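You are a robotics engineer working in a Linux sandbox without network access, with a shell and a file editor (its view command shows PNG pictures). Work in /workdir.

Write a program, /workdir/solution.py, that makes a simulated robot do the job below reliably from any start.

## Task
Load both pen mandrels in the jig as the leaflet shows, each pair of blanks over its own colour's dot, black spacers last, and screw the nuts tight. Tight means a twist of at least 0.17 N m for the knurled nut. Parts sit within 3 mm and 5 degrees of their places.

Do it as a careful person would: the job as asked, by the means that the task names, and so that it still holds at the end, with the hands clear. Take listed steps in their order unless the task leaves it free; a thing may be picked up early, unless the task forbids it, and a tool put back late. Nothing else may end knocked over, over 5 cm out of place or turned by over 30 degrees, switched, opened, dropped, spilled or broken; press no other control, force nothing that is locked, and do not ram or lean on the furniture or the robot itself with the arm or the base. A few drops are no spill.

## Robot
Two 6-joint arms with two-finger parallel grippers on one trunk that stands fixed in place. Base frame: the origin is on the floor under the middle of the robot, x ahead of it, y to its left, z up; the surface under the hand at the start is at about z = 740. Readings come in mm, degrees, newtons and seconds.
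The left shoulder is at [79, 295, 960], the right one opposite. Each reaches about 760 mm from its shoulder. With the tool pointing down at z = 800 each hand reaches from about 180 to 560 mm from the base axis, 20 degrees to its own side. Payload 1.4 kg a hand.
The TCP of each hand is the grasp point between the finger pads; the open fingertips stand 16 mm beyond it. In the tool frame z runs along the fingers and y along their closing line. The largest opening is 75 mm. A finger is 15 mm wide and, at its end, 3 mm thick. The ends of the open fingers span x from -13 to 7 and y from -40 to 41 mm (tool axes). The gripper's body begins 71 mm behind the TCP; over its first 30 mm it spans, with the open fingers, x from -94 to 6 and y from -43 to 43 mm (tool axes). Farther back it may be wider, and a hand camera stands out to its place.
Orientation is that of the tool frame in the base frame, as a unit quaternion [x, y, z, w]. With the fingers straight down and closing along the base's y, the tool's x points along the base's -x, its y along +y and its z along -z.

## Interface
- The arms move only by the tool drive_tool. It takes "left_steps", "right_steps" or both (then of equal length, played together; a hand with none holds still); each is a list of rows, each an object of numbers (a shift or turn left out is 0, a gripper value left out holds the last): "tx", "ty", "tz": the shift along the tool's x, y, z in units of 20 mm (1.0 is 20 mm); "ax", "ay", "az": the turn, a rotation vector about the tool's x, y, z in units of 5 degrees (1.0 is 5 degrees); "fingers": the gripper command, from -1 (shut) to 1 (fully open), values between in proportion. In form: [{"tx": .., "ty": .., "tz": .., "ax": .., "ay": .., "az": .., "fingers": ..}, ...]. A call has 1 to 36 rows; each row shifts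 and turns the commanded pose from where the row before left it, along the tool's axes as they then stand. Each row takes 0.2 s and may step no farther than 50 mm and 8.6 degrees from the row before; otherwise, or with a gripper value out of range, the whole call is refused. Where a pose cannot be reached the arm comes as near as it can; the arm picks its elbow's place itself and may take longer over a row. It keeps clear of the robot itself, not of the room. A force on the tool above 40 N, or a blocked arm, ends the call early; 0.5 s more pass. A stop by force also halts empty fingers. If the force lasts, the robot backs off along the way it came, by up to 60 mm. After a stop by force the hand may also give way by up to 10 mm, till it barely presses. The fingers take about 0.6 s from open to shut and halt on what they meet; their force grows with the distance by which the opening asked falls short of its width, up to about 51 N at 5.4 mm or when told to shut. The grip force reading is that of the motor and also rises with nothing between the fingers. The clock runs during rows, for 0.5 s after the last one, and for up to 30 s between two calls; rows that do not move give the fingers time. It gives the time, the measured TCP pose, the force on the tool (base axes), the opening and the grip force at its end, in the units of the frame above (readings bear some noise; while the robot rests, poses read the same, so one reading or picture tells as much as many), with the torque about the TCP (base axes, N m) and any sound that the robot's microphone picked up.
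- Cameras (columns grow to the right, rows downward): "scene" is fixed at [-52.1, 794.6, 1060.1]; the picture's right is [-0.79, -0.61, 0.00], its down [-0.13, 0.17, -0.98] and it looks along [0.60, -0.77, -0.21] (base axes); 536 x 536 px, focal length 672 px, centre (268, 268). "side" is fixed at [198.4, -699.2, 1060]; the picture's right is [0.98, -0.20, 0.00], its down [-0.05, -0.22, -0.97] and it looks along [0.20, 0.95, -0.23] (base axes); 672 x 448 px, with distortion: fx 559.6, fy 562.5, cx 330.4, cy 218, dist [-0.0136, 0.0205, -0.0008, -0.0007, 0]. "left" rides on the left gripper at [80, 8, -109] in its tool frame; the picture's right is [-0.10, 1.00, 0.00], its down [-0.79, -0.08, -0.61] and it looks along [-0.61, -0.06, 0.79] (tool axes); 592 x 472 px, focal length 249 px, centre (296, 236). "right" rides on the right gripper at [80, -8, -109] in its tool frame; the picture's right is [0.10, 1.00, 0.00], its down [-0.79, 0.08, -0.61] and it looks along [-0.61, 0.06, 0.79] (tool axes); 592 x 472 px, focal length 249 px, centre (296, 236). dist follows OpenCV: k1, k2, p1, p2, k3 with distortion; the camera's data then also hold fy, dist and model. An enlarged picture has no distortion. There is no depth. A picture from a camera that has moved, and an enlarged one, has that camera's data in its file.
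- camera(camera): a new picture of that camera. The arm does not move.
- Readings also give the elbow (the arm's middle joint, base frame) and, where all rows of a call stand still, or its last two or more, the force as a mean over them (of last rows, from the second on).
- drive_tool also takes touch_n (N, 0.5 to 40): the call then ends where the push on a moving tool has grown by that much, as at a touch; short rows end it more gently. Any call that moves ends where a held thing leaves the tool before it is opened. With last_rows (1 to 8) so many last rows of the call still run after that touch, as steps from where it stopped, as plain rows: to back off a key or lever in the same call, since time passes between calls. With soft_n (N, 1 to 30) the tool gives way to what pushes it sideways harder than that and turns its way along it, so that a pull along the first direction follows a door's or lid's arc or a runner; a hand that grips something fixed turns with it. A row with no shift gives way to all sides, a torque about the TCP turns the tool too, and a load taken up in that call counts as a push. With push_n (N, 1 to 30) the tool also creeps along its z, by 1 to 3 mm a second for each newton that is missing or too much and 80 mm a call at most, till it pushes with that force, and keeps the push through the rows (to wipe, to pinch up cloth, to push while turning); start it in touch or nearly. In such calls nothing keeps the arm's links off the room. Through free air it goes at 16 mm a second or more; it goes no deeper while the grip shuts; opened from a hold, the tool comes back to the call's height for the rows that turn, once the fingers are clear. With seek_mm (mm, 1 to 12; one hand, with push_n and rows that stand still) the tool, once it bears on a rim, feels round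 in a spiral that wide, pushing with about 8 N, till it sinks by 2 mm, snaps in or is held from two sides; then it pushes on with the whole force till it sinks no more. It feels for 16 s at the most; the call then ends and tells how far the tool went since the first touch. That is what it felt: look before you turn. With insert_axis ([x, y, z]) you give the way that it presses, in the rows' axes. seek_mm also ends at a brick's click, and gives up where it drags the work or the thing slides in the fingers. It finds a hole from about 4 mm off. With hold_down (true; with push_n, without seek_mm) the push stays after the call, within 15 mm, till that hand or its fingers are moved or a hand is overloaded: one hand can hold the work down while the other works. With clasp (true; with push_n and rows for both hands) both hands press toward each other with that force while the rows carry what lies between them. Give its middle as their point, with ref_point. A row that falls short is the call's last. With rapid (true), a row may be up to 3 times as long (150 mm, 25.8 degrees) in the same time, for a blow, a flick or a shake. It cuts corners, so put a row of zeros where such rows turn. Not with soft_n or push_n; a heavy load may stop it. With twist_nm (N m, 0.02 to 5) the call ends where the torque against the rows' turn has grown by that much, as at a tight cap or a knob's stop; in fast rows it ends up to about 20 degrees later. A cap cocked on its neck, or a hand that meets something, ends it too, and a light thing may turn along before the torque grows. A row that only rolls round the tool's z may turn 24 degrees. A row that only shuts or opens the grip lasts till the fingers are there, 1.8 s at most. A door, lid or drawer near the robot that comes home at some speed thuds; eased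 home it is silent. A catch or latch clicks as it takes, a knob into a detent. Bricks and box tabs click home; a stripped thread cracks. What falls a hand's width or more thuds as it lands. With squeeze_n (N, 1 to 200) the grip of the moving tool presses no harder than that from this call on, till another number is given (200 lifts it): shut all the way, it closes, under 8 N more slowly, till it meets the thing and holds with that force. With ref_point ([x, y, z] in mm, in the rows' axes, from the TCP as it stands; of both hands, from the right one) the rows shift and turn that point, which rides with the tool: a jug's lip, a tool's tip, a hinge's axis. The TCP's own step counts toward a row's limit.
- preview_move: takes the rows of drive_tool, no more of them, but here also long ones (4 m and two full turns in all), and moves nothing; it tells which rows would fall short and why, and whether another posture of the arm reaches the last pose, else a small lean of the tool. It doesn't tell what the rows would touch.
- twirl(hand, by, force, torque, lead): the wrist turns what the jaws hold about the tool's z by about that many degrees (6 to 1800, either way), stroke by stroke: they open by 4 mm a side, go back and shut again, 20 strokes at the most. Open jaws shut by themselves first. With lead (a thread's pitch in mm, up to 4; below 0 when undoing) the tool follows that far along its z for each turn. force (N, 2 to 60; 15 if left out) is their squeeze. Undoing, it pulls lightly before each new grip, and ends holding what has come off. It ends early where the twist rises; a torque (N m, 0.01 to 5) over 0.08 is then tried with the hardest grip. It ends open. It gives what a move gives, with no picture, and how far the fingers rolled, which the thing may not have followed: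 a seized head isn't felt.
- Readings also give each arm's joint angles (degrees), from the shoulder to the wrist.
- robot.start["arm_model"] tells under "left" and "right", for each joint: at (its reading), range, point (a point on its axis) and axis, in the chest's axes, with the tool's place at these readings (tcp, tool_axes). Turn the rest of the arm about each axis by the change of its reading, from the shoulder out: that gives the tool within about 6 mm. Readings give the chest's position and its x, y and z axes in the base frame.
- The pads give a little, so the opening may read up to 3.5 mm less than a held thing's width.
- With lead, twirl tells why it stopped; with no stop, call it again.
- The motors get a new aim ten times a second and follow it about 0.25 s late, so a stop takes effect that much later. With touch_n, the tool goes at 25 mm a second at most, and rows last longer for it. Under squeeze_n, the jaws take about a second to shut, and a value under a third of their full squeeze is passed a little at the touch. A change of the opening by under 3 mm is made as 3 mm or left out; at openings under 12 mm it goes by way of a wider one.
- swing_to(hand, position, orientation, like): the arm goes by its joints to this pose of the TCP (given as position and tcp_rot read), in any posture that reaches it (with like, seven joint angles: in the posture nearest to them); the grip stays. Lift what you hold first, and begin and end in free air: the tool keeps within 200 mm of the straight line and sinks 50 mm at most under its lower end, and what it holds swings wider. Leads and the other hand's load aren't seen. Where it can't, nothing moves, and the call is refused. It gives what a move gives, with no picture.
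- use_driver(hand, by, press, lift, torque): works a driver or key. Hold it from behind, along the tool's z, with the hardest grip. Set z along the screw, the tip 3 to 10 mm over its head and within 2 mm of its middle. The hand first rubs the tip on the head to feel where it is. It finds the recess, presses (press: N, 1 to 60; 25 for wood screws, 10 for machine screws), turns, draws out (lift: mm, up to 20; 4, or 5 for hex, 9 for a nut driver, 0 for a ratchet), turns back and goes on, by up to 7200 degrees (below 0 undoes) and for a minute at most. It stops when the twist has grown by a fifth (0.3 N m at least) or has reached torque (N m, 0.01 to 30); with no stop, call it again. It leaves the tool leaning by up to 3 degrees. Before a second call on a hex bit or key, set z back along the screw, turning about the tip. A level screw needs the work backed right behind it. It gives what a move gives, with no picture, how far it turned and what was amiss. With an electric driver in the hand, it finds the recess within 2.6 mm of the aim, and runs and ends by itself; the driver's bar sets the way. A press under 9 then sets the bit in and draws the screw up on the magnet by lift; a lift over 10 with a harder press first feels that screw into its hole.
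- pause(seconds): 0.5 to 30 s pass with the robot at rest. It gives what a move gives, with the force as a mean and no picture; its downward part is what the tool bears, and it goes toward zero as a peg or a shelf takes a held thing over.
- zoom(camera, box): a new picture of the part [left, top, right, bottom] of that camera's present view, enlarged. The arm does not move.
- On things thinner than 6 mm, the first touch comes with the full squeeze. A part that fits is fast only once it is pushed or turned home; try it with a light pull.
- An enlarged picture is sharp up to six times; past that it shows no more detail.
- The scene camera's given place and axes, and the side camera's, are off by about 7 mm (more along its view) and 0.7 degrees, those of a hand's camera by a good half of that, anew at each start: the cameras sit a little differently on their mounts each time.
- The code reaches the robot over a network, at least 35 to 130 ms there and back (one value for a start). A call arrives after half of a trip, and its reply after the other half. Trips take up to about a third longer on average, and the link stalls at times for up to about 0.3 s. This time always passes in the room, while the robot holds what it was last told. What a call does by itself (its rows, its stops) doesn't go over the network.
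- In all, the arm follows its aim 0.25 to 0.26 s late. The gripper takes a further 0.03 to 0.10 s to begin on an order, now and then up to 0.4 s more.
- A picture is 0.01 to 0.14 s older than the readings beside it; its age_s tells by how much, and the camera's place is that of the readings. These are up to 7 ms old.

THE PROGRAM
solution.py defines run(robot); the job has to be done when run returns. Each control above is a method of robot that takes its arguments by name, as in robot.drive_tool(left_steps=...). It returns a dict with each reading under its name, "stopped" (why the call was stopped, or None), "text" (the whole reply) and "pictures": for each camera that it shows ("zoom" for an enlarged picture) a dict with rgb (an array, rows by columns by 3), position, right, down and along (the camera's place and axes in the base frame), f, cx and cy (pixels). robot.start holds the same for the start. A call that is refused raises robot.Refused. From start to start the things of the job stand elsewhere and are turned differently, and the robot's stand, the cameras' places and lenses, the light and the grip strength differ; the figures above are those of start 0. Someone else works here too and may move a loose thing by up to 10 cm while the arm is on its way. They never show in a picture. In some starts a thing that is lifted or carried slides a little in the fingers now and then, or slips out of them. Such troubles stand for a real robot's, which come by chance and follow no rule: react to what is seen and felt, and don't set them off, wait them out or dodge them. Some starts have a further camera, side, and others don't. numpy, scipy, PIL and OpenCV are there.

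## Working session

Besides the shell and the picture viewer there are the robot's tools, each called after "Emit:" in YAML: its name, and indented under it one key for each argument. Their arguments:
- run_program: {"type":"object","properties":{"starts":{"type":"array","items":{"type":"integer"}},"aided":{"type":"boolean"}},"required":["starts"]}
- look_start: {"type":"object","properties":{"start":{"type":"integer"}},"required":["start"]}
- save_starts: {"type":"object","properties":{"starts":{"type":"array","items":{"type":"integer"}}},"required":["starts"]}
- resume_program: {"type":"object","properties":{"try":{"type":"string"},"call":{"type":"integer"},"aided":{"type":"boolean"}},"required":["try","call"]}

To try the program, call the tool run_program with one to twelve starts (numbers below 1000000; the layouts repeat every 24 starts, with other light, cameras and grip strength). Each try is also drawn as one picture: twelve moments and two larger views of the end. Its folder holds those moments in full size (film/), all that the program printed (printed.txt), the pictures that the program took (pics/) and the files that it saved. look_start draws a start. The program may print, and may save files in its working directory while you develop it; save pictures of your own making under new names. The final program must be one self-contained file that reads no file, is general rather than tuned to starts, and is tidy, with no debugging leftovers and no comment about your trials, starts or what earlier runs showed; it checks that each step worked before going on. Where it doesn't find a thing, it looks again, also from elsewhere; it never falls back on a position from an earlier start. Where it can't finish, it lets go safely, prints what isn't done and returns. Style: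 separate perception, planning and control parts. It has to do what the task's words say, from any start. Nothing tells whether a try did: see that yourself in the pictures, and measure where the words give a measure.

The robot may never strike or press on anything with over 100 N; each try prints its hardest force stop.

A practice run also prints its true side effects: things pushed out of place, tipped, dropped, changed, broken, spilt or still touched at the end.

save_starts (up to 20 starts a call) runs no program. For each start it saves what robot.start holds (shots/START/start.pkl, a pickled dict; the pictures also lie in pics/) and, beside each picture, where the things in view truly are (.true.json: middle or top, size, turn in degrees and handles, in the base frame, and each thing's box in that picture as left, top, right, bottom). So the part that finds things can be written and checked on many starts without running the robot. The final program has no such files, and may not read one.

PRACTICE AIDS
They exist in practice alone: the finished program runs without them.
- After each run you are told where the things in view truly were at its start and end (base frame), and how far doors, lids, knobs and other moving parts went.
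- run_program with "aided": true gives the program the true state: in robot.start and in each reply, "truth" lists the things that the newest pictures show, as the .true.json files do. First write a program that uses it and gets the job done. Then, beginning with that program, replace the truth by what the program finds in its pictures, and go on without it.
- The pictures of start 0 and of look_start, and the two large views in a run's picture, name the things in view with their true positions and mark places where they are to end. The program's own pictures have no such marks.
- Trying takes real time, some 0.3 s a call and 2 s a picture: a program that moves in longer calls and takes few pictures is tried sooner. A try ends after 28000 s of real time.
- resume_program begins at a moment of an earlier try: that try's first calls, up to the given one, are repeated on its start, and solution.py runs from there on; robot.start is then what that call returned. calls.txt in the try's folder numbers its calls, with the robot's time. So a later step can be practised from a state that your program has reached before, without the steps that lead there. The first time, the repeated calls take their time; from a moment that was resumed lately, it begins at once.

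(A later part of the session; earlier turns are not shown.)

Emit:
run_program:
  starts: [93,94,95,96,97,98,99,100,101,102,103,104]

```text
start 93: the program ran to its end; ended at 1915 s after 1002 calls; force stops 0; side effects: none; picture: runs/056_start93/film.png
truly, at the start (base frame, mm): pen mandrel middle [436.0, 300.0, 871.0], turned -90.0 degrees; steel bushing middle [432.0, -157.0, 745.0], turned -42.0 degrees; purple pen blank middle [570.0, 11.0, 765.0], turned -150.0 degrees; brass bushing middle [360.0, -122.0, 746.0], turned 167.0 degrees; purple pen blank middle [571.0, 63.0, 765.0], turned -169.0 degrees; steel bushing middle [389.0, 236.0, 745.0], turned 164.0 degrees; black spacer middle [368.0, -50.0, 748.0], turned -149.0 degrees; pen mandrel middle [504.0, 300.0, 871.0], turned -90.0 degrees; steel bushing middle [488.0, -83.0, 745.0], turned 105.0 degrees; yellow pen blank middle [531.0, 71.0, 765.0], turned -141.0 degrees; brass bushing middle [331.0, 114.0, 746.0], turned -61.0 degrees; yellow pen blank middle [300.0, 33.0, 765.0], turned -54.0 degrees; steel bushing middle [545.0, -36.0, 745.0], turned 13.0 degrees; black spacer middle [272.0, -45.0, 748.0], turned -60.0 degrees; knurled nut middle [328.0, -165.0, 745.0], turned -24.0 degrees; knurled nut middle [223.0, -229.0, 745.0], turned 112.0 degrees
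truly, at the end (base frame, mm): pen mandrel middle [440.0, 105.0, 871.0], turned -93.0 degrees; steel bushing middle [440.0, -5.0, 829.0], turned -40.0 degrees; purple pen blank middle [440.0, 105.0, 860.0], turned -2.0 degrees; brass bushing middle [440.0, 105.0, 891.0], turned -172.0 degrees; purple pen blank middle [440.0, 105.0, 922.0], turned -94.0 degrees; steel bushing middle [440.0, 105.0, 829.0], turned 128.0 degrees; black spacer middle [440.0, 105.0, 966.0], turned -159.0 degrees; pen mandrel middle [440.0, -5.0, 870.0], turned -153.0 degrees; steel bushing middle [440.0, -5.0, 952.0], turned 124.0 degrees; yellow pen blank middle [440.0, -5.0, 922.0], turned 86.0 degrees; brass bushing middle [440.0, -5.0, 891.0], turned -78.0 degrees; yellow pen blank middle [440.0, -5.0, 860.0], turned -4.0 degrees; steel bushing middle [440.0, 105.0, 952.0], turned 1.0 degrees; black spacer middle [440.0, -5.0, 966.0], turned -58.0 degrees; knurled nut middle [440.0, 105.0, 979.0], turned 16.0 degrees; knurled nut middle [440.0, -5.0, 979.0], turned 156.0 degrees
Both mandrels are loaded and their nuts are tight.
calls 1002 setbacks 1 t 1915 real 1222 [8, 8] [True, True]

start 94: the program ran to its end; ended at 1138 s after 643 calls; force stops 0; side effects: none; picture: runs/056_start94/film.png
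truly, at the start (base frame, mm): pen mandrel middle [436.0, 300.0, 871.0], turned -90.0 degrees; steel bushing middle [384.0, 160.0, 745.0], turned 86.0 degrees; purple pen blank middle [353.0, 199.0, 765.0], turned 104.0 degrees; brass bushing middle [322.0, -176.0, 746.0], turned -165.0 degrees; purple pen blank middle [344.0, -17.0, 765.0], turned -174.0 degrees; steel bushing middle [348.0, 113.0, 745.0], turned 66.0 degrees; black spacer middle [240.0, -229.0, 748.0], turned 12.0 degrees; pen mandrel middle [504.0, 300.0, 871.0], turned -90.0 degrees; steel bushing middle [429.0, 192.0, 745.0], turned 16.0 degrees; yellow pen blank middle [566.0, 41.0, 765.0], turned 124.0 degrees; brass bushing middle [381.0, -114.0, 746.0], turned -46.0 degrees; yellow pen blank middle [289.0, 247.0, 765.0], turned 23.0 degrees; steel bushing middle [255.0, -69.0, 745.0], turned 49.0 degrees; black spacer middle [527.0, 90.0, 748.0], turned -124.0 degrees; knurled nut middle [325.0, -85.0, 745.0], turned 171.0 degrees; knurled nut middle [442.0, -93.0, 745.0], turned 154.0 degrees
truly, at the end (base frame, mm): pen mandrel middle [440.0, 105.0, 871.0], turned -88.0 degrees; steel bushing middle [385.0, 248.0, 745.0], turned 62.0 degrees; purple pen blank middle [440.0, 105.0, 922.0], turned 94.0 degrees; brass bushing middle [440.0, 105.0, 891.0], turned -140.0 degrees; purple pen blank middle [440.0, 105.0, 860.0], turned -88.0 degrees; steel bushing middle [440.0, 105.0, 829.0], turned 93.0 degrees; black spacer middle [240.0, -229.0, 748.0], turned 12.0 degrees; pen mandrel middle [440.0, -5.0, 871.0], turned -153.0 degrees; steel bushing middle [429.0, 192.0, 745.0], turned 16.0 degrees; yellow pen blank middle [-42.0, -166.0, 55.0], turned -120.0 degrees; brass bushing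 middle [440.0, -5.0, 891.0], turned -32.0 degrees; yellow pen blank middle [440.0, -5.0, 860.0], turned 96.0 degrees; steel bushing middle [440.0, -5.0, 829.0], turned 74.0 degrees; black spacer middle [527.0, 90.0, 748.0], turned -124.0 degrees; knurled nut middle [325.0, -85.0, 745.0], turned 171.0 degrees; knurled nut middle [442.0, -93.0, 745.0], turned 154.0 degrees
The job is not done: a thing is not found again (yellow).
calls 643 setbacks 2 t 1138 real 827 [5, 4] [False, False]

start 95: the program ran to its end; ended at 2059 s after 1064 calls; force stops 0; side effects: none; picture: runs/056_start95/film.png
truly, at the start (base frame, mm): pen mandrel middle [536.0, 300.0, 871.0], turned -90.0 degrees; steel bushing middle [663.0, -193.0, 745.0], turned -109.0 degrees; purple pen blank middle [561.0, 207.0, 765.0], turned 54.0 degrees; brass bushing middle [389.0, 71.0, 746.0], turned 102.0 degrees; purple pen blank middle [689.0, 116.0, 765.0], turned 57.0 degrees; steel bushing middle [637.0, 99.0, 745.0], turned -63.0 degrees; black spacer middle [464.0, -76.0, 748.0], turned -164.0 degrees; pen mandrel middle [604.0, 300.0, 871.0], turned -90.0 degrees; steel bushing middle [370.0, -109.0, 745.0], turned -176.0 degrees; yellow pen blank middle [446.0, 243.0, 765.0], turned 129.0 degrees; brass bushing middle [423.0, 102.0, 746.0], turned -171.0 degrees; yellow pen blank middle [730.0, 327.0, 765.0], turned 57.0 degrees; steel bushing middle [515.0, -114.0, 745.0], turned -80.0 degrees; black spacer middle [611.0, -64.0, 748.0], turned 12.0 degrees; knurled nut middle [546.0, -232.0, 745.0], turned 117.0 degrees; knurled nut middle [349.0, -19.0, 745.0], turned -94.0 degrees
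truly, at the end (base frame, mm): pen mandrel middle [540.0, 105.0, 871.0], turned -93.0 degrees; steel bushing middle [540.0, 105.0, 952.0], turned -51.0 degrees; purple pen blank middle [540.0, 105.0, 860.0], turned 89.0 degrees; brass bushing middle [540.0, 105.0, 891.0], turned 117.0 degrees; purple pen blank middle [540.0, 105.0, 922.0], turned 93.0 degrees; steel bushing middle [540.0, 105.0, 829.0], turned -44.0 degrees; black spacer middle [540.0, 105.0, 966.0], turned -139.0 degrees; pen mandrel middle [540.0, -5.0, 871.0], turned -154.0 degrees; steel bushing middle [540.0, -5.0, 829.0], turned -173.0 degrees; yellow pen blank middle [540.0, -5.0, 922.0], turned 177.0 degrees; brass bushing middle [540.0, -5.0, 891.0], turned 173.0 degrees; yellow pen blank middle [540.0, -5.0, 860.0], turned 88.0 degrees; steel bushing middle [540.0, -5.0, 952.0], turned -71.0 degrees; black spacer middle [540.0, -5.0, 966.0], turned -3.0 degrees; knurled nut middle [540.0, -5.0, 979.0], turned 115.0 degrees; knurled nut middle [540.0, 105.0, 979.0], turned -80.0 degrees
Both mandrels are loaded and their nuts are tight.
calls 1064 setbacks 0 t 2059 real 1335 [8, 8] [True, True]

start 96: the program ran to its end; ended at 1638 s after 821 calls; force stops 0; side effects: none; picture: runs/056_start96/film.png
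truly, at the start (base frame, mm): pen mandrel middle [486.0, 350.0, 871.0], turned -90.0 degrees; steel bushing middle [390.0, 17.0, 745.0], turned -148.0 degrees; purple pen blank middle [404.0, 116.0, 765.0], turned -113.0 degrees; brass bushing middle [403.0, -38.0, 746.0], turned -87.0 degrees; purple pen blank middle [300.0, 341.0, 765.0], turned -142.0 degrees; steel bushing middle [318.0, -14.0, 745.0], turned 45.0 degrees; black spacer middle [289.0, -52.0, 748.0], turned -99.0 degrees; pen mandrel middle [554.0, 350.0, 871.0], turned -90.0 degrees; steel bushing middle [366.0, -24.0, 745.0], turned 74.0 degrees; yellow pen blank middle [395.0, 262.0, 765.0], turned 150.0 degrees; brass bushing middle [395.0, 177.0, 746.0], turned -77.0 degrees; yellow pen blank middle [338.0, 39.0, 765.0], turned -7.0 degrees; steel bushing middle [334.0, 80.0, 745.0], turned -108.0 degrees; black spacer middle [454.0, -39.0, 748.0], turned -95.0 degrees; knurled nut middle [298.0, -175.0, 745.0], turned 119.0 degrees; knurled nut middle [407.0, -80.0, 745.0], turned -141.0 degrees
truly, at the end (base frame, mm): pen mandrel middle [490.0, 45.0, 871.0], turned -153.0 degrees; steel bushing middle [490.0, 155.0, 952.0], turned -139.0 degrees; purple pen blank middle [490.0, 155.0, 860.0], turned -94.0 degrees; brass bushing middle [490.0, 155.0, 891.0], turned -50.0 degrees; purple pen blank middle [490.0, 155.0, 922.0], turned -93.0 degrees; steel bushing middle [490.0, 45.0, 952.0], turned 65.0 degrees; black spacer middle [490.0, 45.0, 966.0], turned -74.0 degrees; pen mandrel middle [490.0, 155.0, 870.0], turned -94.0 degrees; steel bushing middle [490.0, 45.0, 829.0], turned 77.0 degrees; yellow pen blank middle [490.0, 45.0, 860.0], turned 89.0 degrees; brass bushing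 middle [490.0, 45.0, 891.0], turned -93.0 degrees; yellow pen blank middle [490.0, 45.0, 922.0], turned 88.0 degrees; steel bushing middle [490.0, 155.0, 829.0], turned -62.0 degrees; black spacer middle [490.0, 155.0, 966.0], turned -104.0 degrees; knurled nut middle [490.0, 45.0, 979.0], turned 149.0 degrees; knurled nut middle [490.0, 155.0, 979.0], turned -106.0 degrees
Both mandrels are loaded and their nuts are tight.
calls 821 setbacks 0 t 1638 real 1138 [8, 8] [True, True]

start 97: the program ran to its end; ended at 1963 s after 1015 calls; force stops 0; side effects: none; picture: runs/056_start97/film.png
truly, at the start (base frame, mm): pen mandrel middle [486.0, 250.0, 871.0], turned -90.0 degrees; steel bushing middle [405.0, -113.0, 745.0], turned -97.0 degrees; purple pen blank middle [593.0, 15.0, 765.0], turned -11.0 degrees; brass bushing middle [404.0, -44.0, 746.0], turned -16.0 degrees; purple pen blank middle [385.0, 220.0, 765.0], turned -44.0 degrees; steel bushing middle [393.0, 95.0, 745.0], turned 90.0 degrees; black spacer middle [444.0, -259.0, 748.0], turned 51.0 degrees; pen mandrel middle [554.0, 250.0, 871.0], turned -90.0 degrees; steel bushing middle [303.0, -62.0, 745.0], turned -12.0 degrees; yellow pen blank middle [443.0, -153.0, 765.0], turned 100.0 degrees; brass bushing middle [344.0, -154.0, 746.0], turned -154.0 degrees; yellow pen blank middle [405.0, 56.0, 765.0], turned -41.0 degrees; steel bushing middle [578.0, -23.0, 745.0], turned -145.0 degrees; black spacer middle [386.0, -186.0, 748.0], turned 126.0 degrees; knurled nut middle [435.0, -208.0, 745.0], turned -114.0 degrees; knurled nut middle [281.0, -286.0, 745.0], turned 158.0 degrees
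truly, at the end (base frame, mm): pen mandrel middle [490.0, 55.0, 870.0], turned -94.0 degrees; steel bushing middle [490.0, 55.0, 829.0], turned -85.0 degrees; purple pen blank middle [490.0, 55.0, 922.0], turned -1.0 degrees; brass bushing middle [490.0, -55.0, 891.0], turned -43.0 degrees; purple pen blank middle [490.0, 55.0, 860.0], turned 1.0 degrees; steel bushing middle [490.0, 55.0, 952.0], turned 86.0 degrees; black spacer middle [490.0, 55.0, 966.0], turned 62.0 degrees; pen mandrel middle [490.0, -55.0, 871.0], turned -154.0 degrees; steel bushing middle [490.0, -55.0, 829.0], turned -43.0 degrees; yellow pen blank middle [490.0, -55.0, 922.0], turned 86.0 degrees; brass bushing middle [490.0, 55.0, 891.0], turned -128.0 degrees; yellow pen blank middle [490.0, -55.0, 860.0], turned -92.0 degrees; steel bushing middle [490.0, -55.0, 952.0], turned 153.0 degrees; black spacer middle [490.0, -55.0, 966.0], turned 124.0 degrees; knurled nut middle [490.0, -55.0, 979.0], turned -102.0 degrees; knurled nut middle [490.0, 55.0, 979.0], turned -167.0 degrees
Both mandrels are loaded and their nuts are tight.
calls 1015 setbacks 0 t 1963 real 1226 [8, 8] [True, True]

start 98: the program ran to its end; ended at 1908 s after 951 calls; force stops 0; side effects: none; picture: runs/056_start98/film.png
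truly, at the start (base frame, mm): pen mandrel middle [436.0, 250.0, 871.0], turned -90.0 degrees; steel bushing middle [307.0, -233.0, 745.0], turned -101.0 degrees; purple pen blank middle [306.0, 3.0, 765.0], turned -99.0 degrees; brass bushing middle [552.0, 95.0, 746.0], turned -155.0 degrees; purple pen blank middle [369.0, 164.0, 765.0], turned -127.0 degrees; steel bushing middle [313.0, 54.0, 745.0], turned 170.0 degrees; black spacer middle [245.0, -204.0, 748.0], turned 44.0 degrees; pen mandrel middle [504.0, 250.0, 871.0], turned -90.0 degrees; steel bushing middle [597.0, -10.0, 745.0], turned 73.0 degrees; yellow pen blank middle [236.0, 222.0, 765.0], turned 7.0 degrees; brass bushing middle [429.0, -140.0, 746.0], turned -136.0 degrees; yellow pen blank middle [295.0, 164.0, 765.0], turned 106.0 degrees; steel bushing middle [523.0, -44.0, 745.0], turned 120.0 degrees; black spacer middle [351.0, -213.0, 748.0], turned 166.0 degrees; knurled nut middle [308.0, -171.0, 745.0], turned -172.0 degrees; knurled nut middle [559.0, -227.0, 745.0], turned -99.0 degrees
truly, at the end (base frame, mm): pen mandrel middle [440.0, -55.0, 871.0], turned -154.0 degrees; steel bushing middle [440.0, 55.0, 829.0], turned -56.0 degrees; purple pen blank middle [440.0, 55.0, 922.0], turned 0.0 degrees; brass bushing middle [440.0, 55.0, 891.0], turned 170.0 degrees; purple pen blank middle [440.0, 55.0, 860.0], turned -22.0 degrees; steel bushing middle [440.0, -55.0, 829.0], turned 171.0 degrees; black spacer middle [440.0, -55.0, 966.0], turned 80.0 degrees; pen mandrel middle [440.0, 55.0, 870.0], turned -153.0 degrees; steel bushing middle [440.0, 55.0, 952.0], turned 61.0 degrees; yellow pen blank middle [440.0, -55.0, 860.0], turned -83.0 degrees; brass bushing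 middle [440.0, -55.0, 891.0], turned -127.0 degrees; yellow pen blank middle [440.0, -55.0, 922.0], turned 6.0 degrees; steel bushing middle [440.0, -55.0, 952.0], turned 53.0 degrees; black spacer middle [440.0, 55.0, 966.0], turned 150.0 degrees; knurled nut middle [440.0, 55.0, 979.0], turned -123.0 degrees; knurled nut middle [440.0, -55.0, 979.0], turned -69.0 degrees
Both mandrels are loaded and their nuts are tight.
calls 951 setbacks 0 t 1908 real 1250 [8, 8] [True, True]

start 99: the program ran to its end; ended at 1854 s after 967 calls; force stops 0; side effects: none; picture: runs/056_start99/film.png
truly, at the start (base frame, mm): pen mandrel middle [486.0, 200.0, 871.0], turned -90.0 degrees; steel bushing middle [608.0, -274.0, 745.0], turned 39.0 degrees; purple pen blank middle [623.0, 215.0, 765.0], turned -19.0 degrees; brass bushing middle [594.0, 17.0, 746.0], turned -144.0 degrees; purple pen blank middle [522.0, 104.0, 765.0], turned -113.0 degrees; steel bushing middle [398.0, -51.0, 745.0], turned 32.0 degrees; black spacer middle [369.0, -306.0, 748.0], turned -65.0 degrees; pen mandrel middle [554.0, 200.0, 871.0], turned -90.0 degrees; steel bushing middle [634.0, 51.0, 745.0], turned -38.0 degrees; yellow pen blank middle [390.0, -99.0, 765.0], turned 171.0 degrees; brass bushing middle [276.0, -91.0, 746.0], turned -77.0 degrees; yellow pen blank middle [316.0, 188.0, 765.0], turned 6.0 degrees; steel bushing middle [441.0, -264.0, 745.0], turned 129.0 degrees; black spacer middle [569.0, -230.0, 748.0], turned 178.0 degrees; knurled nut middle [306.0, -233.0, 745.0], turned 23.0 degrees; knurled nut middle [422.0, -214.0, 745.0], turned 133.0 degrees
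truly, at the end (base frame, mm): pen mandrel middle [490.0, 5.0, 871.0], turned -94.0 degrees; steel bushing middle [490.0, -105.0, 952.0], turned 50.0 degrees; purple pen blank middle [490.0, 5.0, 922.0], turned -2.0 degrees; brass bushing middle [490.0, -105.0, 891.0], turned -160.0 degrees; purple pen blank middle [490.0, 5.0, 860.0], turned -89.0 degrees; steel bushing middle [490.0, 5.0, 829.0], turned 47.0 degrees; black spacer middle [490.0, 5.0, 966.0], turned -44.0 degrees; pen mandrel middle [490.0, -105.0, 871.0], turned -154.0 degrees; steel bushing middle [490.0, 5.0, 952.0], turned -59.0 degrees; yellow pen blank middle [490.0, -105.0, 860.0], turned 178.0 degrees; brass bushing middle [490.0, 5.0, 891.0], turned -58.0 degrees; yellow pen blank middle [490.0, -105.0, 922.0], turned -92.0 degrees; steel bushing middle [490.0, -105.0, 829.0], turned 143.0 degrees; black spacer middle [490.0, -105.0, 966.0], turned -170.0 degrees; knurled nut middle [490.0, 5.0, 979.0], turned 23.0 degrees; knurled nut middle [490.0, -105.0, 979.0], turned 133.0 degrees
Both mandrels are loaded and their nuts are tight.
calls 967 setbacks 0 t 1854 real 1193 [8, 8] [True, True]

start 100: the program ran to its end; ended at 481 s after 328 calls; force stops 0; side effects: pm mandrel2 is still touched; picture: runs/056_start100/film.png
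truly, at the start (base frame, mm): pen mandrel middle [626.0, -202.0, 871.0], turned -135.0 degrees; steel bushing middle [580.0, -424.0, 745.0], turned -26.0 degrees; purple pen blank middle [337.0, -336.0, 765.0], turned -70.0 degrees; brass bushing middle [433.0, -528.0, 746.0], turned 165.0 degrees; purple pen blank middle [396.0, -169.0, 765.0], turned -123.0 degrees; steel bushing middle [306.0, -609.0, 745.0], turned -179.0 degrees; black spacer middle [242.0, -305.0, 748.0], turned -176.0 degrees; pen mandrel middle [675.0, -250.0, 871.0], turned -135.0 degrees; steel bushing middle [354.0, -463.0, 745.0], turned -74.0 degrees; yellow pen blank middle [395.0, -575.0, 765.0], turned 126.0 degrees; brass bushing middle [421.0, -265.0, 746.0], turned -164.0 degrees; yellow pen blank middle [423.0, -124.0, 765.0], turned 116.0 degrees; steel bushing middle [334.0, -491.0, 745.0], turned -65.0 degrees; black spacer middle [354.0, -292.0, 748.0], turned -80.0 degrees; knurled nut middle [301.0, -549.0, 745.0], turned -99.0 degrees; knurled nut middle [493.0, -462.0, 745.0], turned 28.0 degrees
truly, at the end (base frame, mm): pen mandrel middle [491.0, -343.0, 871.0], turned -133.0 degrees; steel bushing middle [482.0, -199.0, 745.0], turned -31.0 degrees; purple pen blank middle [337.0, -336.0, 765.0], turned -70.0 degrees; brass bushing middle [433.0, -528.0, 746.0], turned 165.0 degrees; purple pen blank middle [396.0, -169.0, 765.0], turned -123.0 degrees; steel bushing middle [306.0, -609.0, 745.0], turned -179.0 degrees; black spacer middle [242.0, -305.0, 748.0], turned -176.0 degrees; pen mandrel middle [222.0, -561.0, 1064.0], turned 171.0 degrees; steel bushing middle [354.0, -463.0, 745.0], turned -74.0 degrees; yellow pen blank middle [395.0, -575.0,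 765.0], turned 126.0 degrees; brass bushing middle [421.0, -265.0, 746.0], turned -164.0 degrees; yellow pen blank middle [423.0, -124.0, 765.0], turned 116.0 degrees; steel bushing middle [334.0, -491.0, 745.0], turned -65.0 degrees; black spacer middle [354.0, -292.0, 748.0], turned -80.0 degrees; knurled nut middle [301.0, -549.0, 745.0], turned -99.0 degrees; knurled nut middle [493.0, -462.0, 745.0], turned 28.0 degrees
The job is not done: there were too many setbacks.
calls 328 setbacks 21 t 481 real 383 [1, 0] [False, False]

start 101: the program ran to its end; ended at 2021 s after 979 calls; force stops 0; side effects: none; picture: runs/056_start101/film.png
truly, at the start (base frame, mm): pen mandrel middle [486.0, 200.0, 871.0], turned -90.0 degrees; steel bushing middle [592.0, -183.0, 745.0], turned -151.0 degrees; purple pen blank middle [324.0, -73.0, 765.0], turned 102.0 degrees; brass bushing middle [387.0, -93.0, 746.0], turned -80.0 degrees; purple pen blank middle [412.0, 134.0, 765.0], turned 61.0 degrees; steel bushing middle [573.0, 30.0, 745.0], turned 22.0 degrees; black spacer middle [336.0, -294.0, 748.0], turned 31.0 degrees; pen mandrel middle [554.0, 200.0, 871.0], turned -90.0 degrees; steel bushing middle [399.0, 22.0, 745.0], turned -27.0 degrees; yellow pen blank middle [325.0, 201.0, 765.0], turned 143.0 degrees; brass bushing middle [366.0, -39.0, 746.0], turned -163.0 degrees; yellow pen blank middle [547.0, 278.0, 765.0], turned 120.0 degrees; steel bushing middle [470.0, -206.0, 745.0], turned 174.0 degrees; black spacer middle [294.0, -115.0, 748.0], turned 64.0 degrees; knurled nut middle [427.0, -306.0, 745.0], turned -51.0 degrees; knurled nut middle [584.0, -109.0, 745.0], turned 103.0 degrees
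truly, at the end (base frame, mm): pen mandrel middle [490.0, 5.0, 870.0], turned -94.0 degrees; steel bushing middle [490.0, -105.0, 952.0], turned -147.0 degrees; purple pen blank middle [490.0, 5.0, 922.0], turned 175.0 degrees; brass bushing middle [490.0, -105.0, 891.0], turned -113.0 degrees; purple pen blank middle [490.0, 5.0, 860.0], turned 86.0 degrees; steel bushing middle [490.0, 5.0, 952.0], turned 36.0 degrees; black spacer middle [490.0, -105.0, 966.0], turned 84.0 degrees; pen mandrel middle [490.0, -105.0, 871.0], turned -154.0 degrees; steel bushing middle [490.0, 5.0, 829.0], turned -19.0 degrees; yellow pen blank middle [490.0, -105.0, 860.0], turned 90.0 degrees; brass bushing middle [490.0, 5.0, 891.0], turned -148.0 degrees; yellow pen blank middle [490.0, -105.0, 922.0], turned -1.0 degrees; steel bushing middle [490.0, -105.0, 829.0], turned -176.0 degrees; black spacer middle [490.0, 5.0, 966.0], turned 81.0 degrees; knurled nut middle [490.0, -105.0, 979.0], turned -16.0 degrees; knurled nut middle [490.0, 5.0, 979.0], turned 40.0 degrees
Both mandrels are loaded and their nuts are tight.
calls 979 setbacks 0 t 2021 real 1298 [8, 8] [True, True]

start 102: the program ran to its end; ended at 2064 s after 1114 calls; force stops 0; side effects: none; picture: runs/056_start102/film.png
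truly, at the start (base frame, mm): pen mandrel middle [486.0, 200.0, 871.0], turned -90.0 degrees; steel bushing middle [524.0, 82.0, 745.0], turned 88.0 degrees; purple pen blank middle [477.0, 96.0, 765.0], turned 114.0 degrees; brass bushing middle [502.0, -295.0, 746.0], turned -108.0 degrees; purple pen blank middle [567.0, 129.0, 765.0], turned 46.0 degrees; steel bushing middle [618.0, -116.0, 745.0], turned 176.0 degrees; black spacer middle [363.0, -209.0, 748.0], turned 107.0 degrees; pen mandrel middle [554.0, 200.0, 871.0], turned -90.0 degrees; steel bushing middle [648.0, -231.0, 745.0], turned 158.0 degrees; yellow pen blank middle [297.0, -7.0, 765.0], turned -131.0 degrees; brass bushing middle [576.0, -170.0, 746.0], turned -72.0 degrees; yellow pen blank middle [423.0, 245.0, 765.0], turned -94.0 degrees; steel bushing middle [417.0, -174.0, 745.0], turned -51.0 degrees; black spacer middle [584.0, -41.0, 748.0], turned 139.0 degrees; knurled nut middle [362.0, -141.0, 745.0], turned 120.0 degrees; knurled nut middle [394.0, -55.0, 745.0], turned 96.0 degrees
truly, at the end (base frame, mm): pen mandrel middle [490.0, 5.0, 871.0], turned -93.0 degrees; steel bushing middle [490.0, 5.0, 952.0], turned 71.0 degrees; purple pen blank middle [490.0, 5.0, 860.0], turned 84.0 degrees; brass bushing middle [490.0, -105.0, 891.0], turned -99.0 degrees; purple pen blank middle [490.0, 5.0, 922.0], turned 93.0 degrees; steel bushing middle [490.0, 5.0, 829.0], turned 169.0 degrees; black spacer middle [490.0, 5.0, 966.0], turned 113.0 degrees; pen mandrel middle [490.0, -105.0, 871.0], turned -153.0 degrees; steel bushing middle [490.0, -105.0, 952.0], turned 178.0 degrees; yellow pen blank middle [490.0, -105.0, 860.0], turned -178.0 degrees; brass bushing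 middle [490.0, 5.0, 891.0], turned -77.0 degrees; yellow pen blank middle [490.0, -105.0, 922.0], turned 2.0 degrees; steel bushing middle [490.0, -105.0, 829.0], turned -60.0 degrees; black spacer middle [490.0, -105.0, 966.0], turned 89.0 degrees; knurled nut middle [490.0, -105.0, 979.0], turned 120.0 degrees; knurled nut middle [490.0, 5.0, 979.0], turned 96.0 degrees
Both mandrels are loaded and their nuts are tight.
calls 1114 setbacks 0 t 2064 real 1349 [8, 8] [True, True]

start 103: the program ran to its end; ended at 2028 s after 1042 calls; force stops 0; side effects: none; picture: runs/056_start103/film.png
truly, at the start (base frame, mm): pen mandrel middle [436.0, 200.0, 871.0], turned -90.0 degrees; steel bushing middle [564.0, -232.0, 745.0], turned 40.0 degrees; purple pen blank middle [298.0, 67.0, 765.0], turned 80.0 degrees; brass bushing middle [528.0, 49.0, 746.0], turned 37.0 degrees; purple pen blank middle [341.0, -163.0, 765.0], turned -99.0 degrees; steel bushing middle [248.0, 154.0, 745.0], turned 144.0 degrees; black spacer middle [351.0, -307.0, 748.0], turned 100.0 degrees; pen mandrel middle [504.0, 200.0, 871.0], turned -90.0 degrees; steel bushing middle [299.0, -27.0, 745.0], turned -40.0 degrees; yellow pen blank middle [293.0, 115.0, 765.0], turned 123.0 degrees; brass bushing middle [304.0, -302.0, 746.0], turned -123.0 degrees; yellow pen blank middle [544.0, -20.0, 765.0], turned 178.0 degrees; steel bushing middle [286.0, -78.0, 745.0], turned -7.0 degrees; black spacer middle [352.0, -118.0, 748.0], turned 58.0 degrees; knurled nut middle [258.0, -118.0, 745.0], turned 78.0 degrees; knurled nut middle [523.0, -178.0, 745.0], turned 153.0 degrees
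truly, at the end (base frame, mm): pen mandrel middle [440.0, -105.0, 871.0], turned -154.0 degrees; steel bushing middle [440.0, -105.0, 829.0], turned 55.0 degrees; purple pen blank middle [440.0, 5.0, 860.0], turned -1.0 degrees; brass bushing middle [440.0, -105.0, 891.0], turned 82.0 degrees; purple pen blank middle [440.0, 5.0, 922.0], turned 177.0 degrees; steel bushing middle [440.0, -105.0, 952.0], turned 79.0 degrees; black spacer middle [440.0, -105.0, 966.0], turned 92.0 degrees; pen mandrel middle [440.0, 5.0, 871.0], turned -153.0 degrees; steel bushing middle [440.0, 5.0, 952.0], turned -59.0 degrees; yellow pen blank middle [440.0, -105.0, 860.0], turned -2.0 degrees; brass bushing middle [440.0, 5.0, 891.0], turned -150.0 degrees; yellow pen blank middle [440.0, -105.0, 922.0], turned 87.0 degrees; steel bushing middle [440.0, 6.0, 829.0], turned 1.0 degrees; black spacer middle [440.0, 5.0, 966.0], turned 75.0 degrees; knurled nut middle [440.0, 5.0, 979.0], turned 122.0 degrees; knurled nut middle [440.0, -105.0, 979.0], turned 179.0 degrees
Both mandrels are loaded and their nuts are tight.
calls 1042 setbacks 0 t 2027 real 1306 [8, 8] [True, True]

start 104: the program ran to its end; ended at 2124 s after 1117 calls; force stops 0; side effects: none; picture: runs/056_start104/film.png
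truly, at the start (base frame, mm): pen mandrel middle [486.0, 300.0, 871.0], turned -90.0 degrees; steel bushing middle [415.0, -155.0, 745.0], turned 14.0 degrees; purple pen blank middle [299.0, 263.0, 765.0], turned 109.0 degrees; brass bushing middle [389.0, -201.0, 746.0], turned 128.0 degrees; purple pen blank middle [367.0, 84.0, 765.0], turned -121.0 degrees; steel bushing middle [574.0, 25.0, 745.0], turned 9.0 degrees; black spacer middle [296.0, -89.0, 748.0], turned 74.0 degrees; pen mandrel middle [554.0, 300.0, 871.0], turned -90.0 degrees; steel bushing middle [312.0, 154.0, 745.0], turned -104.0 degrees; yellow pen blank middle [508.0, 229.0, 765.0], turned 141.0 degrees; brass bushing middle [271.0, 113.0, 746.0], turned 21.0 degrees; yellow pen blank middle [456.0, 208.0, 765.0], turned 169.0 degrees; steel bushing middle [429.0, -66.0, 745.0], turned 129.0 degrees; black spacer middle [568.0, 125.0, 748.0], turned 112.0 degrees; knurled nut middle [498.0, -193.0, 745.0], turned -93.0 degrees; knurled nut middle [453.0, -125.0, 745.0], turned 83.0 degrees
truly, at the end (base frame, mm): pen mandrel middle [490.0, 105.0, 870.0], turned -94.0 degrees; steel bushing middle [490.0, -5.0, 829.0], turned 20.0 degrees; purple pen blank middle [490.0, 105.0, 922.0], turned 177.0 degrees; brass bushing middle [490.0, -5.0, 891.0], turned 137.0 degrees; purple pen blank middle [490.0, 105.0, 860.0], turned -18.0 degrees; steel bushing middle [490.0, 105.0, 952.0], turned -1.0 degrees; black spacer middle [490.0, 105.0, 966.0], turned 103.0 degrees; pen mandrel middle [490.0, -5.0, 871.0], turned -154.0 degrees; steel bushing middle [490.0, 105.0, 829.0], turned -62.0 degrees; yellow pen blank middle [490.0, -5.0, 860.0], turned 89.0 degrees; brass bushing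 middle [490.0, 105.0, 891.0], turned 63.0 degrees; yellow pen blank middle [490.0, -5.0, 922.0], turned 179.0 degrees; steel bushing middle [490.0, -5.0, 952.0], turned 111.0 degrees; black spacer middle [490.0, -5.0, 966.0], turned 119.0 degrees; knurled nut middle [490.0, -5.0, 979.0], turned -79.0 degrees; knurled nut middle [490.0, 105.0, 979.0], turned 116.0 degrees
Both mandrels are loaded and their nuts are tight.
calls 1117 setbacks 1 t 2124 real 1395 [8, 8] [True, True]
```

```bash
cd /workdir; cat runs/056_start100/detail.txt | head -60 | cut -c1-220; echo ------; grep -B4 -A3 -E 'Trying|^   !' runs/056_start94/detail.txt | cut -c1-220; for s in 93 104; do echo -- $s; grep -B3 -A2 -E 'Trying|^   !' runs/056_start$s/detail.txt | cut -c1-200; done; grep -c Trying runs/056_start*/detail.txt
```

```text
  > steel [ 567. -426.] r tilt 25 lean 0 askew 0.0 az 20.0 60.0 cost 3.8 [ 470. -200.] call 70 see 0 t 158
   pick [-0.63  0.93 -1.24]
   load [ 0.  -0.  -0.5] [-0.  0.  0.] 0.73
   load [-0.1 -0.   0.1] [0.1 0.  0. ] 0.75
  > mandrel [ 614. -205.] r tilt 62 lean 0.0 askew 0.0 az 220.0 40.0 cost 5.5 purple call 93 see 6 t 212
   load [-0.  -0.   0.7] [-0.   0.3  0.3] 0.81
   load [-0.5 -0.1  0.1] [-0.1  0.1 -1.3] 0.84
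   load [-0.3 -0.1  0. ] [-0.   0.2  0.3] 0.82
   load [ 0.1 -0.  -0. ] [-0.1  0.  -0.3] 0.83
   load [ 0.3  0.2 -0. ] [ 0.2 -0.1  0. ] 0.79
   load [-0.2 -0.   0. ] [ 0.  -0.1 -0.5] 0.79
   load [ 0.1 -0.1 -0. ] [-0.1  0.   0.3] 0.78
   load [ 0.1 -0.  -0. ] [0.  0.1 0.4] 0.80
   load [ 0.8 -0.   0. ] [-0.  -0.2  0.8] 0.78
   load [-0.1 -0.   0. ] [-0.  -0.  -0.4] 0.79
   load [-0.5 -0.   0.1] [-0.  -0.  -0.6] 0.79
   load [ 0.   0.1 -0. ] [ 0.1  0.  -0.2] 0.76
   load [-0.1 -0.  -0. ] [-0.   0.2  0.4] 0.81
   load [-0.1 -0.   0.1] [-0.  -0.1 -0.2] 0.79
   load [-0.1  0.   0. ] [-0.   0.  -0.5] 0.77
   load [-7.5  0.7 -0.1] [ 0.4  4.7 -1. ] 0.87
   load [-6.8 -0.5  0.1] [-0.2  2.6 -3.8] 0.93
   load [-5.6  0.5  0.1] [0.2 3.3 2.8] 0.94
   load [-0.4 -0.   0.3] [ 0.1  0.3 -6.3] 0.89
   stand [1.6 0.7 2. ]
  > mandrel [ 662. -253.] r tilt 62 lean 0.0 askew 0.0 az 220.0 40.0 cost 6.9 yellow call 153 see 30 t 285
   load [-2.   0.1  0.6] [-0.  -0.2 -4.3] 0.79
   load [-0.6 -0.1 -0.2] [-0.1  0.8  0.7] 0.80
   load [-0.1 -0.1 -0. ] [-0.   0.  -1.5] 0.81
   load [-0.1 -0.   0.1] [-0.  -0.1  0.8] 0.81
   load [ 0. -0.  0.] [ 0.  -0.1 -0.2] 0.82
   load [-0.1  0.  -0. ] [-0.   0.1  0.1] 0.80
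   load [ 0.1  0.  -0. ] [-0.   0.   0.4] 0.80
   load [0.8 0.2 0. ] [ 0.1 -0.3  0.3] 0.75
   load [-1.  -0.2 -0. ] [-0.1  0.4 -0.6] 0.75
   load [0.1 0.  0. ] [ 0.  -0.1  0.1] 0.78
   load [-0.2 -0.   0. ] [-0.  -0.  -0.1] 0.76
   load [ 0.2 -0.1  0.1] [-0.1 -0.5 -1.2] 0.72
   load [-0.1  0.1 -0. ] [0.1 0.2 0.8] 0.74
   load [-0.1  0.  -0.1] [0.  0.2 0.1] 0.77
   load [-0.1  0.   0. ] [ 0.  -0.   1.4] 0.76
   load [ 0.3 -0.   0. ] [-0.  -0.2 -1.2] 0.77
   load [-0.3 -0.   0. ] [-0.1  0.1 -0.6] 0.76
   load [ 0.1 -0.  -0.1] [-0.   0.1  0.3] 0.73
   load [-0.1  0.1  0. ] [ 0.   0.1 -0.2] 0.76
   load [ 0.3 -0.  -0. ] [-0.1 -0.   0.5] 0.74
   load [-0.1  0.   0. ] [ 0.   0.1 -0.2] 0.73
   load [-0.1 -0.1  0. ] [-0.  -0.1 -1.3] 0.73
   load [-8.4  0.   0.1] [-0.   4.8 -0.8] 0.86
   load [-5.9 -0.7  0.4] [-0.4  3.4 -4.8] 0.93
   load [-1.2 -0.5  0.9] [-0.5  0.5  2.4] 0.88
   load [-5.  -1.2 -0.6] [-0.1  1.3 -2.4] 0.92
   load [-5.4  0.5 -0.1] [0.1 3.3 7.1] 0.89
   load [-3.5 -0.6  0.4] [  0.2   1.4 -10.8] 0.92
Trying again: the right arm can't go straight to its goal.
   load [-2.  -1.1 -0.5] [-0.6  1.1  0.1] 0.87
   load [-0.3 -0.2 -0. ] [-0.1  0.3  0.1] 0.89
   load [0.1 0.  0. ] [ 0.   0.1 -0.1] 0.90
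   load [0. 0. 0.] [-0.  0. -0.] 0.88
   load [-0.1 -0.   0. ] [-0.1  0.2 -0.1] 0.89
------
   seated 0.97 [ 0.26  0.09 -0.14] yaw 5
  > yellow [565.  42.] l tilt 39 lean 0 askew -22 az 270.0 270.0 cost 11.6 [290.   0.] call 462 see 124 t 737
   pick [ 0.78 -0.64 -0.35]
   load [-0.4  0.3 -0.5] [ 0.8 -0.1 -4.3] 0.88
   !1 deliver put_down put_down carry travel follow glide glide drive send call 478 see 127 gap [0.0, 30.4]
Setback: the left arm was stopped: stopped in row 27 (left hand): the held thing left the tool; the commanded pose is now the measured one.
   review 32 [('purple', array([439., 104., 922.]), False, 4, 0.97)] ['yellow']
   !2 review review call 639 see 442 gap [11.9, 30.4]
The job is not done: a thing is not found again (yellow).
The purple side still lacks: steel, spacer, nut.
The yellow side still lacks: blank, steel, spacer, nut.
-- 93
   lowered 92 of 94 [-0.3  0.5 -0.8]
   seated 0.98 [ 1.1  -0.28 -0.8 ] yaw 1
  > steel [491. -88.] r tilt 45 lean 0.0 askew 0.0 az 30.0 40.0 cost 4.9 yellow call 498 see 134 t 854
   !1 take take take come_from_above look call 506 see 135 gap [32.8, 25.5]
Setback: the steel is not seen where it should be.
   review 2 [('steel', array([ 424., -103.,  746.]), False, 0, 0.87)] []
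-- 104
  > steel [573.  31.] l tilt 32 lean 0 askew 0.0 az 290.0 310.0 cost 7.9 [350. -40.] call 93 see 0 t 224
   !1 take take take come_from_above look call 98 see 1 gap [24.8, 75.0]
Setback: the steel is not seen where it should be.
   review 2 [('steel', array([614., -42., 746.]), False, 0, 0.81)] []
runs/056_start100/detail.txt:3
runs/056_start101/detail.txt:0
runs/056_start102/detail.txt:0
runs/056_start103/detail.txt:0
runs/056_start104/detail.txt:0
runs/056_start93/detail.txt:0
runs/056_start94/detail.txt:0
runs/056_start95/detail.txt:0
runs/056_start96/detail.txt:0
runs/056_start97/detail.txt:0
runs/056_start98/detail.txt:0
runs/056_start99/detail.txt:0
```

```bash
cd /workdir; sed -n '52,$p' runs/056_start100/detail.txt | grep -v "^   load" | head -30 | cut -c1-220; grep -n "TEXT" runs/056_start100/readings.txt | head -3 | cut -c1-600; dev/rd 056_start100 195 300 | cut -c1-150 | head -70; echo; dev/rd 056_start94 470 482 | cut -c1-200
```

```text
Trying again: the right arm can't go straight to its goal.
Trying again: the right arm can't go straight to its goal.
Trying again: there is no place from which to see the socket.
   !1 deliver insert_mandrel find_socket call 259 see 77 gap [75.1, 5.0]
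Setback: there is no place from which to see the socket.
   !2 recover set_mandrel_aside stand_on_table call 262 see 78 gap [75.1, 5.0]
Setback: there is no place to stand the mandrel on.
   !3 recover set_mandrel_aside stand_on_table call 265 see 79 gap [75.1, 5.0]
Setback: there is no place to stand the mandrel on.
   !4 recover set_mandrel_aside stand_on_table call 268 see 80 gap [75.1, 5.0]
Setback: there is no place to stand the mandrel on.
   !5 recover set_mandrel_aside stand_on_table call 271 see 81 gap [75.1, 5.0]
Setback: there is no place to stand the mandrel on.
   !6 recover set_mandrel_aside stand_on_table call 274 see 82 gap [75.1, 5.0]
Setback: there is no place to stand the mandrel on.
   !7 recover set_mandrel_aside stand_on_table call 277 see 83 gap [75.1, 5.0]
Setback: there is no place to stand the mandrel on.
   !8 recover set_mandrel_aside stand_on_table call 280 see 84 gap [75.1, 5.0]
Setback: there is no place to stand the mandrel on.
   !9 recover set_mandrel_aside stand_on_table call 283 see 85 gap [75.1, 5.0]
Setback: there is no place to stand the mandrel on.
   !10 recover set_mandrel_aside stand_on_table call 286 see 86 gap [75.1, 5.0]
Setback: there is no place to stand the mandrel on.
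   !11 recover set_mandrel_aside stand_on_table call 289 see 87 gap [75.1, 5.0]
Setback: there is no place to stand the mandrel on.
   !12 recover set_mandrel_aside stand_on_table call 292 see 88 gap [75.1, 5.0]
Setback: there is no place to stand the mandrel on.
   !13 recover set_mandrel_aside stand_on_table call 295 see 89 gap [75.1, 5.0]
Setback: there is no place to stand the mandrel on.
   !14 recover set_mandrel_aside stand_on_table call 298 see 90 gap [75.1, 5.0]
197 340.5 swing r n0  p[ 340.2 -378.6  942.2] F[ 3.  0. -1.] T[-0.09 -0.03 -0.02] gap 5.4 g 60  
198 342.8 drive r n8  p[ 341.2 -412.2  938.5] F[ 0.  2. -4.] T[-0.04  0.02 -0.04] gap 5.4 g 60  
200 345.0 drive r n7  p[ 338.8 -458.1  937.4] F[-2.  3. -3.] T[-0.01  0.01 -0.06] gap 5.4 g 60  
202 346.7 drive r n4  p[ 337.3 -471.8  938.9] F[-1.  3. -2.] T[ 0.06  0.05 -0.07] gap 5.4 g 60  
205 348.0 swing r n0  p[ 337.4 -472.7  938.5] F[ 0.  2. -3.] T[ 0.    0.04 -0.05] gap 5.4 g 60  
206 350.2 drive r n8  p[ 372.3 -454.5  943.4] F[-2.  1. -3.] T[0.   0.05 0.01] gap 5.4 g 60  
208 352.3 drive r n6  p[ 404.2 -431.5  951.4] F[-3.  1. -2.] T[0.04 0.06 0.06] gap 5.4 g 60  
210 354.4 drive r n6  p[ 407.7 -425.7  935.8] F[-3.  0. -2.] T[ 0.02 -0.06  0.02] gap 5.4 g 60  
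213 357.0 drive r n7  p[ 409.9 -425.9  927.1] F[-1.  1.  0.] T[ 0.03  0.08 -0.07] gap 5.4 g 60  
214 359.2 drive r n8  p[ 408.9 -425.5  902.3] F[-0.  2.  0.] T[ 0.03  0.04 -0.03] gap 5.4 g 60  
215 361.8 drive r n10  p[ 411.6 -426.7  873.1] F[-7.  2.  7.] T[ 0.07  0.28 -0.07] gap 5.4 g 60  
217 364.1 drive r n7  p[ 410.6 -426.4  872.5] F[-4.  2.  5.] T[ 0.08  0.22 -0.1 ] gap 5.6 g 60  
219 366.4 drive r n7  p[ 410.5 -424.6  873.1] F[-4. -0.  5.] T[0.04 0.27 0.05] gap 5.6 g 60  
221 369.4 drive r n11  p[ 410.3 -426.   871.9] F[-7.  2.  5.] T[ 0.05  0.04 -0.11] gap 5.6 g 60  
223 373.3 drive r n15  p[ 412.3 -423.5  874.2] F[-6.  1.  6.] T[0.04 0.12 0.16] gap 5.6 g 60  
225 377.1 drive r n15  p[ 411.1 -425.1  871.5] F[-5.  2.  4.] T[ 0.22  0.05 -0.07] gap 5.6 g 60  
227 380.0 drive r n10  p[ 411.5 -422.7  932.2] F[ 0.  0. -5.] T[-0.04 -0.06  0.01] gap 5.4 g 60  
229 381.2 swing r n0  p[ 411.4 -422.6  932.6] F[-1.  0. -4.] T[ 0.   -0.01  0.01] gap 5.4 g 60  
230 383.4 drive r n8  p[ 391.  -457.6  942.1] F[ 1.  0. -3.] T[ 0.   -0.04 -0.05] gap 5.4 g 60  
232 385.7 drive r n7  p[ 361.1 -485.8  953.4] F[ 1.  1. -4.] T[-0.02 -0.02 -0.03] gap 5.4 g 60  
234 388.0 drive r n7  p[ 326.3 -491.3  940.6] F[ 2. -2. -2.] T[-0.04  0.03 -0.03] gap 5.4 g 60  
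236 389.9 drive r n5  p[ 307.2 -493.   935.8] F[ 2. -2. -2.] T[-0.02  0.04 -0.03] gap 5.4 g 60  
239 391.2 swing r n0  p[ 306.8 -492.9  935.6] F[ 2. -2. -4.] T[-0.04  0.01 -0.07] gap 5.4 g 60  
240 393.9 drive r n10  p[ 343.9 -477.8  931.2] F[-0. -1. -0.] T[0.02 0.02 0.02] gap 5.4 g 60  
242 396.4 drive r n8  p[ 378.6 -456.3  934.5] F[ 1. -0. -2.] T[ 0.04 -0.01  0.05] gap 5.4 g 60  
244 398.8 drive r n7  p[ 405.9 -432.4  946.2] F[-0.  0. -1.] T[0.   0.02 0.05] gap 5.4 g 60  
246 400.9 drive r n6  p[ 410.9 -423.   929. ] F[-1. -0. -1.] T[-0.03 -0.05  0.03] gap 5.4 g 59  
249 403.2 drive r n6  p[ 413.1 -423.   920.2] F[-1. -0. -0.] T[0.03 0.02 0.  ] gap 5.4 g 60  
250 404.7 drive r n4 R p[ 413.3 -422.1  920.6] F[ 0. -1. -3.] T[-0.02  0.01 -0.03] gap 5.4 g 60  
251 406.9 drive r n8  p[ 412.3 -423.5  894.3] F[ 0. -0.  0.] T[ 0.06  0.06 -0.04] gap 5.4 g 60  
252 409.5 drive r n10  p[ 412.1 -421.6  872. ] F[-10.   0.   8.] T[ 0.26  0.2  -0.03] gap 5.2 g 60  
254 412.0 drive r n8  p[ 412.  -421.3  870.3] F[-8.  1. 10.] T[ 0.25  0.25 -0.08] gap 5.2 g 61  
256 414.9 drive r n10  p[ 413.2 -419.6  933.9] F[ 0. -0. -5.] T[ 0.   -0.02  0.  ] gap 5.0 g 60  
258 416.6 drive r n4  p[ 412.9 -421.5  934. ] F[-0. -0. -3.] T[ 0.02 -0.03 -0.02] gap 5.0 g 60  
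262 418.8 drive r n4  p[ 413.6 -419.7  934.2] F[-0. -1. -3.] T[ 0.05  0.02 -0.04] gap 5.0 g 60  
265 421.1 drive r n4  p[ 413.2 -421.3  934.1] F[-1.  1. -2.] T[ 0.03 -0.03 -0.02] gap 5.0 g 60  
268 423.5 drive r n4  p[ 413.5 -420.4  934.3] F[-1.  0. -2.] T[ 0.05  0.03 -0.02] gap 5.0 g 61  
271 425.8 drive r n4  p[ 412.9 -421.3  934.4] F[-0. -0. -1.] T[ 0.    0.03 -0.02] gap 5.0 g 60  
274 428.2 drive r n4  p[ 413.6 -419.8  934.2] F[-0.  0. -2.] T[ 0.   -0.01  0.  ] gap 5.0 g 60  
277 430.7 drive r n4  p[ 413.3 -421.4  934.4] F[ 0.  0. -2.] T[ 0.    0.   -0.01] gap 5.0 g 60  
280 433.1 drive r n4  p[ 413.6 -420.2  934.5] F[-1.  1.  0.] T[-0.02  0.03 -0.03] gap 5.0 g 60  
283 435.5 drive r n4  p[ 413.1 -421.9  934.6] F[-1.  1. -2.] T[-0.01  0.02 -0.04] gap 5.0 g 60  
286 437.9 drive r n4  p[ 413.3 -421.9  934.6] F[-1.  1. -1.] T[-0.05 -0.04 -0.02] gap 5.0 g 60  
289 440.4 drive r n4  p[ 413.2 -422.   934.6] F[-0.  1. -2.] T[-0.03  0.02 -0.03] gap 5.0 g 60  
292 442.8 drive r n4  p[ 413.7 -420.7  934.7] F[-1.  1. -1.] T[0.05 0.01 0.01] gap 5.0 g 59  
295 445.3 drive r n4  p[ 413.4 -421.9  933.9] F[-1.  1. -2.] T[-0.01  0.04 -0.01] gap 5.0 g 60  
298 447.7 drive r n4  p[ 413.3 -422.1  933.8] F[-1.  1. -0.] T[ 0.03  0.04 -0.03] gap 5.0 g 60  

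470 757.5 drive l n8  p[568.9  40.7 792.4] F[ 0. -1.  1.] T[ 0.01  0.   -0.05] gap 37.0 g 0  
472 759.7 drive l n7  p[567.1  42.1 786.3] F[0. 0. 1.] T[0.05 0.02 0.01] gap 37.0 g 0  
473 761.7 drive l n2 {'squeeze_n': 22} p[565.7  42.5 782.3] F[-1. -0.  1.] T[ 0.07  0.01 -0.02] gap 22.4 g 18 
474 764.2 drive l n9  p[564.9  41.4 826.3] F[ 2. -0. -1.] T[-0.02 -0.06 -0.01] gap 22.4 g 18  
476 765.6 swing l n0  p[565.6  41.2 829.7] F[ 3. -1. -1.] T[ 0.01 -0.01  0.02] gap 22.4 g 18  
477 772.0 drive l n36  p[ 296.9   11.1 1036.5] F[-1.  1.  0.] T[0.06 0.02 0.05] gap 0.0 g 26 stopped in row 27
478 772.8 swing l n0  p[ 297.6   11.5 1035. ] F[ 0.  0. -0.] T[ 0.01 -0.01 -0.01] gap 0.0 g 27  
480 774.2 drive l n2  p[ 297.6   11.5 1035. ] F[-0. -0.  0.] T[ 0.01 -0.02  0.01] gap 11.9 g 0  
481 776.6 drive l n9  p[ 299.3   12.4 1085.2] F[-3.  1. -2.] T[ 0.   -0.03 -0.01] gap 11.9 g 0  
482 782.5 drive l n26  p[ 333.1  140.4 1041.6] F[ 2. -2.  1.] T[-0.01  0.03 -0.07] gap 11.9 g 0  
```

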